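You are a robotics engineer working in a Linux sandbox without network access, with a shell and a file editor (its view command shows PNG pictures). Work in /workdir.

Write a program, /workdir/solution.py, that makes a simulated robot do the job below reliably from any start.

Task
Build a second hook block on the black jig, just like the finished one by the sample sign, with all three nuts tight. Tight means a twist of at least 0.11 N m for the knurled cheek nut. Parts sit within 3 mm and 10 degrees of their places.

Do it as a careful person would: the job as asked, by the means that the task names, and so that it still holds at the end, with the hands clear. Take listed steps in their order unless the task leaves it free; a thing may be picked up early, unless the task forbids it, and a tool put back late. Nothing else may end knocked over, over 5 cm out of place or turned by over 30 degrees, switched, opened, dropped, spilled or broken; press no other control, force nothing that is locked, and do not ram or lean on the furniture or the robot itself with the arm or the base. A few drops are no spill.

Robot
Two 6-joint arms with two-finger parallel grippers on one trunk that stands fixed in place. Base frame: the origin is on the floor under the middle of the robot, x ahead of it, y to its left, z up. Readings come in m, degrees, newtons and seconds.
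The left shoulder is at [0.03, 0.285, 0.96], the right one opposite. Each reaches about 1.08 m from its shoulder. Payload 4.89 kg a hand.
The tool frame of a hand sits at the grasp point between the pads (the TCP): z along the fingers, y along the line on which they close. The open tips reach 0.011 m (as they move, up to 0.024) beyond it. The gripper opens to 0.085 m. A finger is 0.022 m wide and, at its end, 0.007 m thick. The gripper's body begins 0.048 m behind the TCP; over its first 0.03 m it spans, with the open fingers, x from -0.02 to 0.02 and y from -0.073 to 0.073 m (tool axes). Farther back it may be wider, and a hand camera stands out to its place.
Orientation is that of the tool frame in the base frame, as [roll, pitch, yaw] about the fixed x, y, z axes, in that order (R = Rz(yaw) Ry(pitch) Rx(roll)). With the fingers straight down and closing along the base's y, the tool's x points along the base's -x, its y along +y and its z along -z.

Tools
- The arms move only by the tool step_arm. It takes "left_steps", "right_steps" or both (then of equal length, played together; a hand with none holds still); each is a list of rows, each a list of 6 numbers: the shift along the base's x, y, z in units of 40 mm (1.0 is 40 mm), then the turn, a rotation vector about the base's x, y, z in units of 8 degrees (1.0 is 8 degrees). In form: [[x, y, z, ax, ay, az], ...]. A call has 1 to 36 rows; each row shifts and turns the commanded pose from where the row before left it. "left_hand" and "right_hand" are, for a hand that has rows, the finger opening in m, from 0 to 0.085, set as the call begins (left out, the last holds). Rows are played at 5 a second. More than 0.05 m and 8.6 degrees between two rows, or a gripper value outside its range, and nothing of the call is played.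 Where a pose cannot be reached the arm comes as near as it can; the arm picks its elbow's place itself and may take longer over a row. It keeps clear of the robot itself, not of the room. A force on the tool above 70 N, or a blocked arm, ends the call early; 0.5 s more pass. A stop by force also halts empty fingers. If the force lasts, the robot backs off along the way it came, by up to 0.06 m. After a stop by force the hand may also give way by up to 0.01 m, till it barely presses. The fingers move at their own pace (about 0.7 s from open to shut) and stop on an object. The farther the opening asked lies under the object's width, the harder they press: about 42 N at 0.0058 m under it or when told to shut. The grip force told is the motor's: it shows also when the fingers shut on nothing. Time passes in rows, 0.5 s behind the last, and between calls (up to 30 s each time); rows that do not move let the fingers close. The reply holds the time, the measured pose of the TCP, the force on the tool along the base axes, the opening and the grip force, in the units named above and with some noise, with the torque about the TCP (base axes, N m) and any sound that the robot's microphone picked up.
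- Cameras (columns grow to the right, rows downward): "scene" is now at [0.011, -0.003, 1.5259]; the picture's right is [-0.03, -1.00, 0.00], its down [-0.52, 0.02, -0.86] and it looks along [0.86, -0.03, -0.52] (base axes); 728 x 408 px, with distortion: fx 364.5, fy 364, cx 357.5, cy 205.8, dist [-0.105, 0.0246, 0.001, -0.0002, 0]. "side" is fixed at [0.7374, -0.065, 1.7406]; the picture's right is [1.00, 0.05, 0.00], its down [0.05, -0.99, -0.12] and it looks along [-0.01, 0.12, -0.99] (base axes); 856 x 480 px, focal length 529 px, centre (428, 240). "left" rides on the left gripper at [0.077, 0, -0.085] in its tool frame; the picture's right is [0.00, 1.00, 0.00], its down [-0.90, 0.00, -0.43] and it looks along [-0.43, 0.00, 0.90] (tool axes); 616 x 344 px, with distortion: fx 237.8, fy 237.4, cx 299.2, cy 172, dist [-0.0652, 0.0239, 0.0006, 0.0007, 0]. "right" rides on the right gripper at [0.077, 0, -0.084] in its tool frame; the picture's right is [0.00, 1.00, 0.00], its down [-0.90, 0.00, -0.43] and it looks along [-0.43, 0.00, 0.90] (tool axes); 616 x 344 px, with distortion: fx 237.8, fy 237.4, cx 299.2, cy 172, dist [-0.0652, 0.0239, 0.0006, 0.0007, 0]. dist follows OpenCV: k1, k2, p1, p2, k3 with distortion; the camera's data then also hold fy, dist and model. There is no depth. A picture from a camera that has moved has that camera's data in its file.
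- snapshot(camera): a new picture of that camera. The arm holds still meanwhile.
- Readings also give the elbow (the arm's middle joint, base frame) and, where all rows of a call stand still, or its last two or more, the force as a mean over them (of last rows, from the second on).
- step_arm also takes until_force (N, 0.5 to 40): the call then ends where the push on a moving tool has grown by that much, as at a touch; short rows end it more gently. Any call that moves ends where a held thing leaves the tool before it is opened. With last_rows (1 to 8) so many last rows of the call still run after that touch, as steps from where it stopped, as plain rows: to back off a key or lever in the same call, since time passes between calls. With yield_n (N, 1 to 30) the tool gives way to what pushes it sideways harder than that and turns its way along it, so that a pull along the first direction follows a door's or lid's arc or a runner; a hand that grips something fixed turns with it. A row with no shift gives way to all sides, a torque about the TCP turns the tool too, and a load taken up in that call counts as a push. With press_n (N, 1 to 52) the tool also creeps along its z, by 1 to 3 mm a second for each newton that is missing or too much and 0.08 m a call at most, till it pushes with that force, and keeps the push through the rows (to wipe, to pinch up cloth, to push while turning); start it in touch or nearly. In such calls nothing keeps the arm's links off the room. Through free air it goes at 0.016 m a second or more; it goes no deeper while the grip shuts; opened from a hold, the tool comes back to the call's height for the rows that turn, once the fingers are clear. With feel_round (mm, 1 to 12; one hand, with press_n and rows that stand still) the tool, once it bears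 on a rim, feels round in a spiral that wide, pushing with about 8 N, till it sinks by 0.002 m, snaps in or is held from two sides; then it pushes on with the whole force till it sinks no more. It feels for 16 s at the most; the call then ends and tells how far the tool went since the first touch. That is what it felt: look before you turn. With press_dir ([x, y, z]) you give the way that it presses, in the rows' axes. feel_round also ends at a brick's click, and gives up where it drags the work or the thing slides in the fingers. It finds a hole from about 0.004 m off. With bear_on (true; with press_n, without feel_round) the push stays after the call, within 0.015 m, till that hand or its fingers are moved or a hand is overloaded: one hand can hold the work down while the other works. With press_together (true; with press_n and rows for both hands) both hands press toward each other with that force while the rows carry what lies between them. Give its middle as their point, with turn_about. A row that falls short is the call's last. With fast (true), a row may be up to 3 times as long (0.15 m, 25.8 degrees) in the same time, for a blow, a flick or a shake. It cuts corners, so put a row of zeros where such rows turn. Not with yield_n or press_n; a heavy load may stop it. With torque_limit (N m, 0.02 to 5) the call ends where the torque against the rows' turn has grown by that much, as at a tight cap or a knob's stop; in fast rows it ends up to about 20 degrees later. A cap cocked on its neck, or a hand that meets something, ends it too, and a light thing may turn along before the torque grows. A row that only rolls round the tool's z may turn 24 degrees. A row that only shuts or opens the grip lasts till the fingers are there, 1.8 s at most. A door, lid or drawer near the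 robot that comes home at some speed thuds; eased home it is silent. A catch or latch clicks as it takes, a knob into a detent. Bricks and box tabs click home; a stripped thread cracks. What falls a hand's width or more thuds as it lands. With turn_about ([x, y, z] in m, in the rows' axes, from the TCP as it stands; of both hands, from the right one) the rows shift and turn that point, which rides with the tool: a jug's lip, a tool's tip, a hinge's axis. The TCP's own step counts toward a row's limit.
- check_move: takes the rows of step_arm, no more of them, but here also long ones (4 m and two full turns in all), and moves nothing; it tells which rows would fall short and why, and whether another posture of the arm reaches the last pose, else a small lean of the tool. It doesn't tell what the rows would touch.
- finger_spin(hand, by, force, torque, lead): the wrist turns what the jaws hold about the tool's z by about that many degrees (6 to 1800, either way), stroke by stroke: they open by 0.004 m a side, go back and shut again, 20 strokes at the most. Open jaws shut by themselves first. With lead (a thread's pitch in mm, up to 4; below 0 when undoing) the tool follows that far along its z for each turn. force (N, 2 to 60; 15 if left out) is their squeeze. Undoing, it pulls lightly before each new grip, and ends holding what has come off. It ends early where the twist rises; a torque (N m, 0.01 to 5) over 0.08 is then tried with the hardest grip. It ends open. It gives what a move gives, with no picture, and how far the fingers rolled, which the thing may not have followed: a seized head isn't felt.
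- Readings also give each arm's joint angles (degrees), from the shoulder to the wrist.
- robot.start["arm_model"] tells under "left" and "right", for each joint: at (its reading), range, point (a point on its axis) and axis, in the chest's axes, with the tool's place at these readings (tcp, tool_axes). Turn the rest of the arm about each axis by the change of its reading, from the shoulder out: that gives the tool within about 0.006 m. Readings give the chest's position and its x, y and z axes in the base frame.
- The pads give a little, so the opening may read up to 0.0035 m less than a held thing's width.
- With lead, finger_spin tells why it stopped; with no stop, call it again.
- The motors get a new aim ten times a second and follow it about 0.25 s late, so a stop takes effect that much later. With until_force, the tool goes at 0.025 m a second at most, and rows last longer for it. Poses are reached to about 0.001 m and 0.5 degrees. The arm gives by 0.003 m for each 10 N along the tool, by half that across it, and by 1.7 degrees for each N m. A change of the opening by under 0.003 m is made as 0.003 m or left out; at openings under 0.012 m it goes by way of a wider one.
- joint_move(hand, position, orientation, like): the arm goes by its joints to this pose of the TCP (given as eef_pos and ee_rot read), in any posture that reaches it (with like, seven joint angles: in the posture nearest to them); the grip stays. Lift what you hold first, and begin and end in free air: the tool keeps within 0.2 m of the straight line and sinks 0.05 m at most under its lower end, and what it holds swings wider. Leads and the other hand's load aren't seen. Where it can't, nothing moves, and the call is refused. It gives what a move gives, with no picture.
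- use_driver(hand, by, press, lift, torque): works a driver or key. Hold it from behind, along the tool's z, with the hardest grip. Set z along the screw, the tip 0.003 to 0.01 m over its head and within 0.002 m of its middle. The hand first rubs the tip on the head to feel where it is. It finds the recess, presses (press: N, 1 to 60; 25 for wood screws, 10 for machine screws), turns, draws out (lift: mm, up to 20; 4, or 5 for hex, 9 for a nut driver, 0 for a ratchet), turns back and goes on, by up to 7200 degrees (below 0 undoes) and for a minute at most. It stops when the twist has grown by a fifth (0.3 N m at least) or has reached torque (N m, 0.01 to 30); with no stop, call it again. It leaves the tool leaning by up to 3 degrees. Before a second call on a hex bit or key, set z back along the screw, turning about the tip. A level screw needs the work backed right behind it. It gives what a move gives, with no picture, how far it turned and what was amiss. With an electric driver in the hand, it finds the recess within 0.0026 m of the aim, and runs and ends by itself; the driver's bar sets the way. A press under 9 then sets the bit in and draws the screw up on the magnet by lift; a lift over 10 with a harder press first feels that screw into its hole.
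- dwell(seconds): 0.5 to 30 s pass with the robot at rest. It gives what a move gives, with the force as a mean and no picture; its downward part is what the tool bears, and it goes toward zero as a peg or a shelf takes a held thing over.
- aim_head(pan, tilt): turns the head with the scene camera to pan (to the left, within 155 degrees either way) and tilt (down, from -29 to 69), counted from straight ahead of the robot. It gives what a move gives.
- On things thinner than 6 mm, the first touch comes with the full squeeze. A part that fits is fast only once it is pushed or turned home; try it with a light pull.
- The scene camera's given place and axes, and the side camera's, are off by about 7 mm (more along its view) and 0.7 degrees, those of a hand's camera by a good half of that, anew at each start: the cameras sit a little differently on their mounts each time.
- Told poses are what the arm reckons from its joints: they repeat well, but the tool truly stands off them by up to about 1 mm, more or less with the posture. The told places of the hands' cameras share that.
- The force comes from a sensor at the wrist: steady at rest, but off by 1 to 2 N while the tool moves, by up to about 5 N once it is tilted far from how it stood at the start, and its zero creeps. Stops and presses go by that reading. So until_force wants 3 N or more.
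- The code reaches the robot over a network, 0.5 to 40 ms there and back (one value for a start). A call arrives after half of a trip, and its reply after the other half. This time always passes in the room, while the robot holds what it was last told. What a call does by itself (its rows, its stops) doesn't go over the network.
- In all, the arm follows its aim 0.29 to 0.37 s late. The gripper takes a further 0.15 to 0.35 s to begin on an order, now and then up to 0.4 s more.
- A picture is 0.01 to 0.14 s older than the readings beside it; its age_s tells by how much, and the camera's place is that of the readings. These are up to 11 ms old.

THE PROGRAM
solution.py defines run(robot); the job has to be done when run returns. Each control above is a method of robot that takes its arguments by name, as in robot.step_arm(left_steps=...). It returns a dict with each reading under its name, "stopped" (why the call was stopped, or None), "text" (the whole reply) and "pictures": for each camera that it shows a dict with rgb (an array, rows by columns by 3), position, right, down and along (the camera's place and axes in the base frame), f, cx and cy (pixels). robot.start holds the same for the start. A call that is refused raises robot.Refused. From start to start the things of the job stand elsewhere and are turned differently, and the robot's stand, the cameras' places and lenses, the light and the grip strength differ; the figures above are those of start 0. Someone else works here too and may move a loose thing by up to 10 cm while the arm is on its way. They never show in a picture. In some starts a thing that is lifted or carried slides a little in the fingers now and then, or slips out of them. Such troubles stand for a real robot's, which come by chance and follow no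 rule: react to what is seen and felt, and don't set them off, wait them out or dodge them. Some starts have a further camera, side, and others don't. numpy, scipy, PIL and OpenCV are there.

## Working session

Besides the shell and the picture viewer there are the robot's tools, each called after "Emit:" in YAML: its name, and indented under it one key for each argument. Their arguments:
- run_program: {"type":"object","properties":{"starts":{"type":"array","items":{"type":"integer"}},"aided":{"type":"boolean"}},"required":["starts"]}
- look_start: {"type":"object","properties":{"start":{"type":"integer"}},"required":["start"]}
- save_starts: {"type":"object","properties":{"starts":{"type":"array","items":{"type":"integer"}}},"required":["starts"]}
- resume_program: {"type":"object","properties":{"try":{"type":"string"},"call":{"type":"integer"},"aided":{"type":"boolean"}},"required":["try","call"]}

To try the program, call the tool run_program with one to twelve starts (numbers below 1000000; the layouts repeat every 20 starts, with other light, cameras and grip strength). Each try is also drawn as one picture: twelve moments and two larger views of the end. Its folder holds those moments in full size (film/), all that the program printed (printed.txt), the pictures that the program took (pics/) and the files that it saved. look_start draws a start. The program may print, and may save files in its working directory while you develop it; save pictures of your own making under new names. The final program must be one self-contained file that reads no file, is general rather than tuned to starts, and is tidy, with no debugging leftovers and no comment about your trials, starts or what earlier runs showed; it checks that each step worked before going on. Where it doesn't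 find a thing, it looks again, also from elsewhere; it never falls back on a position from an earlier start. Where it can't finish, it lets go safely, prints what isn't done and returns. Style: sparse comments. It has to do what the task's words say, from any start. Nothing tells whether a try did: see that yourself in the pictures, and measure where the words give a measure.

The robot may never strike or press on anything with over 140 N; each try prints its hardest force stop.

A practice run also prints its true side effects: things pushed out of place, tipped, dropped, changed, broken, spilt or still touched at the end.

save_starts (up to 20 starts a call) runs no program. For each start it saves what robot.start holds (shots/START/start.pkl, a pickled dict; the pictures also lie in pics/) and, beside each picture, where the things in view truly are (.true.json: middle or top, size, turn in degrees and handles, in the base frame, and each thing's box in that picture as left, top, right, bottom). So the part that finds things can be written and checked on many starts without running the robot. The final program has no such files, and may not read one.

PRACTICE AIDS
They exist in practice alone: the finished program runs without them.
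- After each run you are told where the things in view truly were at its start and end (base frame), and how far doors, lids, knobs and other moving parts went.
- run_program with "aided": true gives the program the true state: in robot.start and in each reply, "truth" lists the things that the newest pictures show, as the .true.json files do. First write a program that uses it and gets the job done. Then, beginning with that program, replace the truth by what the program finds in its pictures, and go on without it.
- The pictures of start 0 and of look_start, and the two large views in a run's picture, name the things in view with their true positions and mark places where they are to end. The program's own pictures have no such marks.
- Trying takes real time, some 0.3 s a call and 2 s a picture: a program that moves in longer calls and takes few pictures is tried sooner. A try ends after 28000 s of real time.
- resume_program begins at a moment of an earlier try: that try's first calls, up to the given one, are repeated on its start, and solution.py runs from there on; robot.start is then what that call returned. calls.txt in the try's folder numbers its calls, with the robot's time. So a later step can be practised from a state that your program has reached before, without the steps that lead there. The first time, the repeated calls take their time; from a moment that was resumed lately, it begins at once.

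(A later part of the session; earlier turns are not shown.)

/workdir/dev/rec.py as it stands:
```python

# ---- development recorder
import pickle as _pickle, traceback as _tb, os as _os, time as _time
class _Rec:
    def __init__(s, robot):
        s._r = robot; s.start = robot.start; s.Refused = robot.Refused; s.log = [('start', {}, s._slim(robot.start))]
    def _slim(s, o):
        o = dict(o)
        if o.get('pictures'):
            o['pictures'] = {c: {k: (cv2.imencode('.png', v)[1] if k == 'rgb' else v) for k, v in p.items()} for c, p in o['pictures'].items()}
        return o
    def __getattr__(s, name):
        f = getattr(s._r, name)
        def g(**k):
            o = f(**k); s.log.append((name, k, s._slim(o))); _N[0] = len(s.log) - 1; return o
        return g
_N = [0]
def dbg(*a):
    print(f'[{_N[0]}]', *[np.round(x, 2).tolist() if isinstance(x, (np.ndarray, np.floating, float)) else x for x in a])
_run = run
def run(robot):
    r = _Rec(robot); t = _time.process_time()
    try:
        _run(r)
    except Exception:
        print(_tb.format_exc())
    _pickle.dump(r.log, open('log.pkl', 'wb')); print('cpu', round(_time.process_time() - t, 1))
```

```bash
cd /workdir; ls -la . dev runs; wc -l dev/*.py; cat dev/build.sh; cat dev/p1_head.py dev/p2_shapes.py
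```

```text
.:
total 72
drwxr-xr-x  8 agent agent  4096 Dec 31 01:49 .
drwxr-xr-x 22 root  root   4096 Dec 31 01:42 ..
drwxr-xr-x  2 agent agent  4096 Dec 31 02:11 dev
drwxr-xr-x  2 agent agent  4096 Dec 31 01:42 pics
drwxr-xr-x  6 agent agent  4096 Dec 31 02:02 runs
drwxr-xr-x 22 agent agent  4096 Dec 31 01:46 shots
-rw-r--r--  1 agent agent 39199 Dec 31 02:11 solution.py
drwxr-xr-x  3 agent agent  4096 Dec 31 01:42 start0
drwxr-xr-x  2 agent agent  4096 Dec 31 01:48 view

dev:
total 108
drwxr-xr-x 2 agent agent  4096 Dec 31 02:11 .
drwxr-xr-x 8 agent agent  4096 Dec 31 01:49 ..
-rw-r--r-- 1 agent agent  1657 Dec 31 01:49 base.py
-rwxr-xr-x 1 agent agent   109 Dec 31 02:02 build.sh
-rw-r--r-- 1 agent agent  1482 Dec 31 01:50 ex1.py
-rw-r--r-- 1 agent agent  2096 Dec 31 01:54 ex2.py
-rw-r--r-- 1 agent agent  4423 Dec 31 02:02 ex3.py
-rw-r--r-- 1 agent agent  1108 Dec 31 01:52 geo.py
-rw-r--r-- 1 agent agent  1338 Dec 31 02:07 lg.py
-rw-r--r-- 1 agent agent   785 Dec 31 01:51 mont.py
-rw-r--r-- 1 agent agent  1670 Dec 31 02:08 off.py
-rw-r--r-- 1 agent agent   943 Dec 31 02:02 p1_head.py
-rw-r--r-- 1 agent agent  4647 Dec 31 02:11 p2_shapes.py
-rw-r--r-- 1 agent agent  9743 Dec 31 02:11 p3_vision.py
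-rw-r--r-- 1 agent agent  5432 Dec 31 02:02 p4_arm.py
-rw-r--r-- 1 agent agent  4155 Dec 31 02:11 p5_plan.py
-rw-r--r-- 1 agent agent 13206 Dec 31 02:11 p6_job.py
-rw-r--r-- 1 agent agent  1073 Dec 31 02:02 rec.py

runs:
total 24
drwxr-xr-x 6 agent agent 4096 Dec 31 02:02 .
drwxr-xr-x 8 agent agent 4096 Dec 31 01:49 ..
drwxr-xr-x 3 agent agent 4096 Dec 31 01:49 002_start2
drwxr-xr-x 4 agent agent 4096 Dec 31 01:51 003_start2
drwxr-xr-x 4 agent agent 4096 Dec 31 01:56 004_start2
drwxr-xr-x 4 agent agent 4096 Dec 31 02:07 005_start2
   38 dev/base.py
   32 dev/ex1.py
   41 dev/ex2.py
   65 dev/ex3.py
   23 dev/geo.py
   26 dev/lg.py
   15 dev/mont.py
   29 dev/off.py
   42 dev/p1_head.py
   87 dev/p2_shapes.py
  193 dev/p3_vision.py
  136 dev/p4_arm.py
   87 dev/p5_plan.py
  279 dev/p6_job.py
   27 dev/rec.py
 1120 total
#!/bin/bash
cd /workdir/dev; cat p1_head.py p2_shapes.py p3_vision.py p4_arm.py "$@" rec.py > ../solution.py
"""Builds a hook block on the jig: sheaves, spacers, hook, front cheek and three nuts.

Lengths are in mm and angles in degrees. A thing's pose is [x, y, z of its underside, yaw].
"""
from collections import namedtuple

import cv2
import numpy as np
from scipy.optimize import least_squares
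from scipy.spatial.transform import Rotation

UP = np.array([0.0, 0.0, 1.0])


class Trouble(Exception):
    """A step that did not work."""


def heading(angle):
    return np.array([np.cos(np.radians(angle)), np.sin(np.radians(angle)), 0.0])


def bearing(vector):
    return np.degrees(np.arctan2(vector[1], vector[0]))


def wrap(angle):
    return (angle + 180.0) % 360.0 - 180.0


def turned(angle):
    return np.column_stack([heading(angle), heading(angle + 90), UP])


def apart(a, b):
    return np.hypot(a[0] - b[0], a[1] - b[1])


def point_on(pose, along, across=0.0, up=0.0):
    return pose[:3] + turned(pose[3]) @ (along, across, up)


# ---------------------------------------------------------------- shapes

# A row of lines is an edge point, its direction (the solid lies to its left) and the depth
# of the wall under it. A row of drums is an upright cylinder: x, y, radius, foot, top.
Shape = namedtuple("Shape", "lines drums")

HOOK_PIN, MIDDLE_PIN, WIDE_PIN = 52.0, -2.0, -48.0
PINS = (HOOK_PIN, MIDDLE_PIN, WIDE_PIN)
JIG_HEIGHT = 16.0  # from the bench to the back cheek's face, where the jig's pose is taken
PIN_TIP, STACK, PLATE, REST_HEIGHT = 36.0, 24.0, 2.0, 9.0
PITCH = 0.8


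def arc(x, y, z, radius, start=0.0, end=360.0, wall=0.0, gap=1.5):
    count = max(8, int(np.radians(abs(end - start)) * radius / gap))
    a = np.radians(start + (np.arange(count) + 0.5) / count * (end - start))
    way, one = np.sign(end - start), np.ones(count)
    return np.column_stack([x + radius * np.cos(a), y + radius * np.sin(a), z * one,
                            -way * np.sin(a), way * np.cos(a), 0 * one, wall * one])


def line(start, end, wall=0.0, gap=2.5):
    start, run = np.array(start, float), np.subtract(end, start)
    count = max(3, int(np.linalg.norm(run) / gap))
    points = start + (np.arange(count)[:, None] + 0.5) / count * run
    return np.column_stack([points, np.tile([*(run / np.linalg.norm(run)), wall], (count, 1))])


def shape(lines, drums=()):
    return Shape(np.vstack(lines), np.array(drums, float).reshape(-1, 5))


def joined(*shapes):
    return shape([s.lines for s in shapes], np.vstack([s.drums for s in shapes]))


def cheek_lines(z):
    lines = [arc(WIDE_PIN, 0, z, 18.9, 88, 272), arc(HOOK_PIN, 0, z, 14.9, -88, 88),
             line((-47, -18.9, z), (52, -14.9, z)), line((52, 14.9, z), (-47, 18.9, z))]
    return lines + [arc(x, y, z, 2.0) for x in (-25, 19, 32) for y in (-9, 9)]


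def sheave(radius):
    return shape([arc(0, 0, 24, 4.4, gap=1), arc(0, 0, 24, 7.8), arc(0, 0, 15.3, radius)],
                 [(0, 0, 8, 15.3, 24), (0, 0, radius, 8.7, 15.3)])


TEAL, CREAM = sheave(25), sheave(15)
SPACER = shape([arc(0, 0, 8, 4.4, gap=1), arc(0, 0, 8, 7.7, wall=7.5)], [(0, 0, 7.7, 0, 8)])
NUT = shape([arc(0, 0, 10, 2.7, gap=0.6), arc(0, 0, 10, 9.5, wall=9)], [(0, 0, 9.5, 0, 10)])
HOOK = shape([arc(0, 0, 8, 4.4, gap=1), arc(0, 0, 8, 8.5, 28, 332, 8),
              line((9, -3.5, 8), (21, -3.5, 8), 8, 1.5), line((24, 3.5, 8), (9, 3.5, 8), 8, 1.5),
              arc(36, 0, 8, 14.2, -162, 90, 8), arc(36, 0, 8, 7.5, 90, -175)])
CHEEK = shape(cheek_lines(PLATE) + [arc(x, 0, PLATE, 2.8) for x in PINS])
THREADS = shape([np.zeros((0, 7))], [(x, 0, 2.5, 26, PIN_TIP - 0.6) for x in PINS])
BACK_CHEEK = joined(shape(cheek_lines(0), [(x, 0, 4, 0, 21) for x in PINS]), THREADS)
PEGS = ((-71, 0), (71, 0), (-48, 22.7), (-48, -22.7), (44, 19.1), (44, -19.1))
BASE = shape([arc(x, y, 1.8, 2.8) for x, y in PEGS]
             + [line((-76, -32, -3), (76, -32, -3), 13), line((80, -28, -3), (80, 28, -3), 13),
                line((76, 32, -3), (-76, 32, -3), 13), line((-80, 28, -3), (-80, -28, -3), 13)])
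JIG = joined(BASE, BACK_CHEEK)


# A block is the room that a thing takes: middle along the thing's axis, half length, half width,
# a radius added all round, and height. grip is the finger tips' height over the underside.
Kind = namedtuple("Kind", "name shape width height grip blocks count is_round")

TEAL_SHEAVE = Kind("teal sheave", TEAL, 50, 24, 2.5, [(0, 0, 0, 25, 16), (0, 0, 0, 8, 24)], 1, True)
CREAM_SHEAVE = Kind("cream sheave", CREAM, 30, 24, 2.5, [(0, 0, 0, 15, 16), (0, 0, 0, 8, 24)], 1, True)
HOOK_SPACER = Kind("spacer", SPACER, 16, 8, 1.0, [(0, 0, 0, 8, 8)], 2, True)
RED_HOOK = Kind("hook", HOOK, 17, 8, 1.0, [(12, 12, 0, 8, 8), (36, 0, 0, 15, 8)], 1, False)
FRONT_CHEEK = Kind("front cheek", CHEEK, 35, PLATE, -4.5, [(0, 49, 0, 19, PLATE)], 1, False)
CHEEK_NUT = Kind("nut", NUT, 20, 10, 1.0, [(0, 0, 0, 10, 10)], 3, True)
KINDS = TEAL_SHEAVE, CREAM_SHEAVE, HOOK_SPACER, RED_HOOK, FRONT_CHEEK, CHEEK_NUT

JIG_BLOCKS = [(0, 80, 32, 0, -2)] + [(x, 0, 0, 4, PIN_TIP) for x in PINS]
SAMPLE_BLOCKS = [(0, 49, 0, 19, 15), (MIDDLE_PIN, 0, 0, 25, -8), (88, 0, 0, 15, -8)]
REST_BLOCKS = [(-40, 5, 22, 0, 0), (46, 5, 22, 0, 0), (3, 43, 5, 0, 0)]

# The build: what goes where along the jig, and at which height over the back cheek.
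Seat = namedtuple("Seat", "kind along height")
SEATS = [Seat(CREAM_SHEAVE, WIDE_PIN, 0), Seat(TEAL_SHEAVE, MIDDLE_PIN, 0),
         Seat(HOOK_SPACER, HOOK_PIN, 0), Seat(RED_HOOK, HOOK_PIN, 8), Seat(HOOK_SPACER, HOOK_PIN, 16),
         Seat(FRONT_CHEEK, 0, STACK)] + [Seat(CHEEK_NUT, x, STACK + PLATE)
                                         for x in (MIDDLE_PIN, HOOK_PIN, WIDE_PIN)]
```

```bash
cd /workdir; cat dev/p3_vision.py dev/p4_arm.py
```

```text
# ---------------------------------------------------------------- seeing

OPPONENT = np.array([[0.58, 0.58, 0.58], [1.1, -1.1, 0.0], [0.6, 0.6, -1.2]], np.float32)
Fit = namedtuple("Fit", "pose support")


def finger_reach(width):
    """How far the finger tips stand beyond the TCP."""
    return np.interp(width, (16, 28, 34, 50, 70, 85), (24.3, 23.9, 23.4, 21.1, 16.4, 11.0))


def sample(image, pixels, how=cv2.INTER_LINEAR):
    pixels = np.asarray(pixels, np.float32)
    return cv2.remap(image, pixels[..., 0], pixels[..., 1], how)


class View:
    """A picture, with its camera's place corrected by mount (shift and turn in camera axes)."""

    def __init__(self, picture, mount=np.zeros(6)):
        self.rgb = picture["rgb"].astype(np.float32)
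        self.contrast = cv2.GaussianBlur(self.rgb, (0, 0), 0.6) @ OPPONENT.T
        self.focal = np.array([picture["f"], picture.get("fy", picture["f"])])
        self.centre = np.array([picture["cx"], picture["cy"]])
        self.lens = picture.get("dist", np.zeros(5))
        axes = np.column_stack([picture["right"], picture["down"], picture["along"]])
        self.told = 1000 * np.array(picture["position"]), Rotation.from_matrix(axes).as_matrix()
        self.clear = np.zeros(self.rgb.shape[:2], np.float32)
        self.clear[3:-3, 3:-3] = 1
        self.remount(mount)

    def remount(self, mount):
        place, axes = self.told
        self.eye = place + axes @ mount[:3]
        self.axes = axes @ Rotation.from_rotvec(np.radians(mount[3:])).as_matrix()

    def project(self, points):
        local = (points - self.eye) @ self.axes
        flat = np.clip(local[..., :2] / np.maximum(local[..., 2:], 1.0), -3, 3)
        x, y = flat[..., 0], flat[..., 1]
        k1, k2, p1, p2, k3 = self.lens
        r = x * x + y * y
        skew = np.stack([2 * p1 * x * y + p2 * (r + 2 * x * x),
                         2 * p2 * x * y + p1 * (r + 2 * y * y)], -1)
        return (flat * (1 + r * (k1 + r * (k2 + r * k3)))[..., None] + skew) * self.focal + self.centre

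    def mask_gripper(self, tcp, axes, width):
        tip, half = finger_reach(width), width / 2
        pad = [(11, half, tip), (11, half + 8, tip), (11, half, tip - 40), (11, half + 15, tip - 36)]
        links = [(14, half, tip - 36), (19, half + 22, tip - 36), (20, 78, -48), (20, 0, -52)]
        for side in (-1, 1):
            for corners in (pad, links):
                self.mask(tcp + [(s * x, side * y, z) for x, y, z in corners for s in (-1, 1)] @ axes.T)

    def mask(self, points):
        hull = cv2.convexHull(np.round(self.project(points)).astype(np.int32))
        cv2.fillConvexPoly(self.clear, hull, 0)
        cv2.polylines(self.clear, [hull], True, 0, 3)

    def sees(self, points):
        return sample(self.clear, self.project(points)[None])[0] > 0.99

    def colour(self, points):
        """The median colour at those of the points that are in sight."""
        seen = self.sees(points)
        if not seen.any():
            return np.full(3, np.nan)
        return np.median(sample(self.rgb, self.project(points[seen])[None])[0], axis=0)


def visible_edges(view, model, pose, screens=()):
    """Points, directions and weights of the model's edges in sight, in its own axes."""
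    eye = (view.eye - pose[:3]) @ turned(pose[3])
    lines = [model.lines]
    for x, y, radius, foot, top in model.drums:
        if top - foot > radius:
            aside = radius * heading(bearing((x - eye[0], y - eye[1])) + 90)
            lines += [line((x, y, foot + 1) + s * aside, (x, y, top - 0.5) + s * aside, gap=1.2)
                      for s in (-1, 1)]
    lines = np.vstack(lines)
    sight = eye - lines[:, :3]
    facing = sight[:, 0] * lines[:, 4] - sight[:, 1] * lines[:, 3] > 0.15 * sight[:, 2]
    feet = lines[facing & (lines[:, 6] > 0)]
    points = np.vstack([lines[:, :3], feet[:, :3] - feet[:, 6:] * UP])
    ways = np.vstack([lines[:, 3:6], feet[:, 3:6]])
    weights = np.r_[np.ones(len(lines)), np.full(len(feet), 0.4)]

    seen = view.sees(points @ turned(pose[3]).T + pose[:3])
    slope = (eye - points)[:, :2] / (eye - points)[:, 2:]
    for x, y, radius, foot, top in [*model.drums, *screens]:
        offset = points[:, :2] - (x, y)
        rise = -(offset * slope).sum(1) / np.maximum((slope ** 2).sum(1), 1e-9)
        rise = np.minimum(np.maximum(rise, np.maximum(foot - points[:, 2], 0)), top - points[:, 2])
        miss = np.linalg.norm(offset + slope * rise[:, None], axis=1)
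        seen &= (points[:, 2] > top - 0.3) | (miss > radius - 0.3)
    return points[seen], ways[seen], weights[seen]


def find_edges(view, model, pose, reach, screens=()):
    """Looks up to reach pixels across each edge of the model for the edge in the picture."""
    points, ways, weights = visible_edges(view, model, pose, screens)
    if not len(points):
        return points, np.zeros((0, 2)), np.zeros((0, 2)), weights, weights
    axes = turned(pose[3])
    pixels = view.project(points @ axes.T + pose[:3])
    along = view.project((points + 0.1 * ways) @ axes.T + pose[:3]) - pixels
    across = along[:, ::-1] * (-1, 1) / np.maximum(np.linalg.norm(along, axis=1), 1e-9)[:, None]
    steps = np.arange(-reach - 1, reach + 1.01, 0.25)
    profile = sample(view.contrast, pixels[:, None] + steps[:, None] * across[:, None], cv2.INTER_CUBIC)
    change = np.linalg.norm(profile[:, 5:] - profile[:, :-5], axis=2)
    steps = (steps[5:] + steps[:-5])[1:-1] / 2
    before, at, after = change[:, :-2], change[:, 1:-1], change[:, 2:]
    merit = at * ((at >= before) & (at > after)) * np.exp(-0.5 * (steps / reach) ** 2)
    best = np.arange(len(points)), merit.argmax(1)
    bend = np.minimum(before[best] - 2 * at[best] + after[best], -1e-6)
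    shift = steps[best[1]] + np.clip(0.125 * (before[best] - after[best]) / bend, -0.25, 0.25)
    strength = (merit[best] > 0) * at[best] ** 2 / (at[best] ** 2 + 12.0 ** 2)
    return points, pixels + shift[:, None] * across, across, weights, strength


def misfit(view, pose, edges):
    points, pixels, across = edges[:3]
    return ((view.project(points @ turned(pose[3]).T + pose[:3]) - pixels) * across).sum(1)


def weighted_misfit(views, pose, edges):
    return np.concatenate([misfit(view, pose, e) * e[3] * e[4] for view, e in zip(views, edges)])


def fit(views, model, pose, free=(0, 1), reaches=(3, 2, 1.25), screens=()):
    """Moves the model onto the pictures' edges; support is the share of its edges found."""
    pose, free = np.array(pose, float), list(free)
    for reach in reaches:
        edges = [find_edges(view, model, pose, reach, screens) for view in views]
        if sum(len(e[0]) for e in edges) < 15:
            return Fit(pose, 0.0)
        spread = np.eye(4)[free]
        step = least_squares(
            lambda d: np.r_[weighted_misfit(views, pose + d @ spread, edges), 0.02 * d],
            np.zeros(len(free)), loss="cauchy", f_scale=0.25 * reach, max_nfev=15).x
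        pose = pose + step @ spread
    found = sum((e[3] * e[4] * (abs(misfit(view, pose, e)) < 0.8)).sum() for view, e in zip(views, edges))
    return Fit(pose, found / sum(e[3].sum() for e in edges))


def fit_mount(views, poses):
    """The camera's error on its mount and the jig's pose, from views of the jig at poses."""
    edges = [find_edges(view, JIG, pose, 1.5) for view, pose in zip(views, poses)]
    start = np.r_[np.zeros(6), np.median(poses, axis=0)]
    slack = np.array([8, 8, 8, 0.8, 0.8, 0.8])

    def errors(guess):
        for view in views:
            view.remount(guess[:6])
        return np.r_[weighted_misfit(views, guess[6:], edges), guess[:6] / slack]

    guess = least_squares(errors, start, loss="soft_l1", max_nfev=15).x
    for _ in range(2):
        guess = least_squares(errors, guess, loss="cauchy", f_scale=0.3, max_nfev=15).x
        errors(guess)
        edges = [find_edges(view, JIG, guess[6:], 1.25) for view in views]
    return guess[:6], guess[6:]


def matches(view, model, centre, span, yaws=(0.0,), pitch=1.0, count=1):
    """The best places for the model's level edges within span of centre, with their scores."""
    size = int(np.hypot(*model.lines[:, :2].T).max() / pitch) + 2
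    cells = int(span / pitch)
    ticks = np.arange(-cells - size, cells + size + 1) * pitch
    grid = np.stack([*np.meshgrid(ticks, ticks), np.zeros((len(ticks),) * 2)], -1) + centre[:3]
    scores = np.zeros((len(yaws), 2 * cells + 1, 2 * cells + 1), np.float32)
    for height in np.unique(model.lines[:, 2]):
        pixels = view.project(grid + height * UP)
        flat = sample(view.contrast, pixels)
        dx, dy = (cv2.Sobel(flat, -1, *order) / 8 for order in ((1, 0), (0, 1)))
        level = sample(view.clear, pixels) / ((dx * dx + dy * dy).sum(2) + 7.0 ** 2)
        field = np.dstack([(dx * dx - dy * dy).sum(2) * level, 2 * (dx * dy).sum(2) * level])
        lines = model.lines[model.lines[:, 2] == height]
        for score, yaw in zip(scores, yaws):
            spots = np.round(lines[:, :3] @ turned(yaw).T / pitch).astype(int) + size
            double = 2 * np.radians(bearing(lines[:, 3:5].T) + yaw + 90)
            stamp = np.zeros((2 * size + 1, 2 * size + 1, 2), np.float32)
            np.add.at(stamp, (spots[:, 1], spots[:, 0]), np.column_stack([np.cos(double), np.sin(double)]))
            score += cv2.matchTemplate(field, stamp, cv2.TM_CCORR) / len(model.lines)
    best, which = scores.max(0), scores.argmax(0)
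    found = []
    for _ in range(count):
        row, column = np.unravel_index(best.argmax(), best.shape)
        found.append(Fit(np.r_[grid[row + size, column + size], yaws[which[row, column]]], best[row, column]))
        cv2.circle(best, (int(column), int(row)), int(max(12, 0.4 * size * pitch) / pitch), -1, -1)
    return found


# ---------------------------------------------------------------- moving

ARM_FOOT, WRIST_ASIDE, WRIST_LINK, HAND_LENGTH = np.array([60.0, 420.0, 960.0]), 134.0, 100.0, 242.0
MAX_STRETCH, MAX_ROLL = 809.0, 168.0
STILL = [0.0] * 6


def tool_axes(yaw, lean=0.0):
    """Fingers down, the camera on the side of yaw; lean tips the fingers away from that side."""
    upright = np.column_stack([heading(yaw), heading(yaw - 90), -UP])
    return upright @ Rotation.from_euler("y", -lean, degrees=True).as_matrix()


class Arm:
    def __init__(self, rig, name):
        self.rig, self.name = rig, name
        self.side = 1 if name == "left" else -1
        self.foot = ARM_FOOT * (1, self.side, 1)
        self.mount = np.zeros(6)
        self.calibrated = False

    def reading(self, what):
        return np.array(self.rig.state[f"{self.name}_{what}"], float)

    @property
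    def tcp(self):
        return 1000 * self.reading("eef_pos")

    @property
    def axes(self):
        return Rotation.from_euler("xyz", self.reading("ee_rot"), degrees=True).as_matrix()

    @property
    def width(self):
        return 1000 * float(self.reading("width"))

    @property
    def yaw(self):
        return self.unwound(bearing(self.axes[:, 1]) + 90, self.tcp)

    @property
    def lean(self):
        return np.degrees(np.arcsin(-self.axes[2, 0]))

    def swing(self, point):
        """The bearing of the arm's plane with its wrist at point."""
        offset = point[:3] - self.foot
        return bearing(offset) + self.side * np.degrees(np.arcsin(WRIST_ASIDE / np.hypot(*offset[:2])))

    def unwound(self, yaw, point):
        middle = self.swing(point) + 180
        return middle + wrap(yaw - middle)

    def posture(self, tcp, yaw, lean=0.0):
        """How far the arm is stretched and its last joint rolled at a pose."""
        axes = tool_axes(yaw, lean)
        wrist = tcp - HAND_LENGTH * axes[:, 2]
        left = heading(self.swing(wrist) + 90)
        link = np.cross(axes[:, 2], left)
        link /= np.linalg.norm(link)
        stretch = np.linalg.norm(wrist - self.foot + self.side * WRIST_ASIDE * left - WRIST_LINK * link)
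        return stretch, abs(bearing(-link @ axes))

    def reaches(self, tcp, yaw, lean=0.0, spare=0.0):
        stretch, roll = self.posture(tcp, yaw, lean)
        return stretch < MAX_STRETCH - spare and roll < MAX_ROLL

    def drawn_in(self, tcp, yaw, lean=0.0):
        """The pose's place, moved toward the arm's foot till it is in reach."""
        inward = -heading(bearing(tcp - self.foot))
        while self.posture(tcp, yaw, lean)[0] > MAX_STRETCH - 8:
            tcp = tcp + 5 * inward
        return tcp

    def play(self, rows, opening=None, **options):
        if opening is not None:
            options[f"{self.name}_hand"] = float(np.clip(opening, 0, 85)) / 1000
        for first in range(0, len(rows), 36):
            steps = [[float(value) for value in row] for row in rows[first:first + 36]]
            stopped = self.rig.call("step_arm", **{f"{self.name}_steps": steps}, **options)["stopped"]
            if stopped:
                return stopped
        return None

    def rows_to(self, tcp, yaw, lean, stride):
        start, axes = self.tcp, self.axes
        first = np.array([self.yaw, self.lean])
        change = np.array([self.unwound(yaw, tcp), lean]) - first
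        count = int(max(np.linalg.norm(tcp - start) / stride, np.linalg.norm(change) / 7.5)) + 1
        rows = []
        for k in range(1, count + 1):
            after = tool_axes(*(first + change * k / count))
            turn = Rotation.from_matrix(after @ axes.T).as_rotvec(degrees=True)
            rows.append([*((tcp - start) / count / 40), *(turn / 8)])
            axes = after
        return rows

    def move(self, tcp, yaw=None, lean=None, stride=40.0, **options):
        """Goes straight to a pose and comes to rest; tells why it was stopped, if it was."""
        yaw, lean = self.yaw if yaw is None else yaw, self.lean if lean is None else lean
        return self.play(self.rows_to(np.array(tcp, float), yaw, lean, stride) + [STILL] * 2, **options)

    def home_in(self, tcp, yaw, lean, within=0.2):
        """Repeats a move till the joints' friction leaves next to no error."""
        for _ in range(6):
            error = Rotation.from_matrix(tool_axes(yaw, lean) @ self.axes.T).magnitude()
            if apart(self.tcp, tcp) < within and abs(self.tcp[2] - tcp[2]) < 1 and error < 0.005:
                return
            self.move(tcp, yaw, lean)

    def sink(self, depth, force=4.0, stride=2.0):
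        """Goes down by depth; tells whether it met something on the way."""
        count = int(depth / stride) + 1
        return bool(self.play([[0, 0, -depth / count / 40, 0, 0, 0]] * count, until_force=force))

    def jaws(self, opening):
        self.play([STILL] * 2, opening)

    def look(self):
        view = View(self.rig.call("snapshot", camera=self.name)["pictures"][self.name], self.mount)
        view.mask_gripper(self.tcp, self.axes, self.width)
        return view


class Rig:
    def __init__(self, robot):
        self.robot, self.state = robot, dict(robot.start)
        self.left, self.right = Arm(self, "left"), Arm(self, "right")
        self.arms = self.left, self.right

    def call(self, control, **arguments):
        reply = getattr(self.robot, control)(**arguments)
        self.state.update(reply)
        return reply
```

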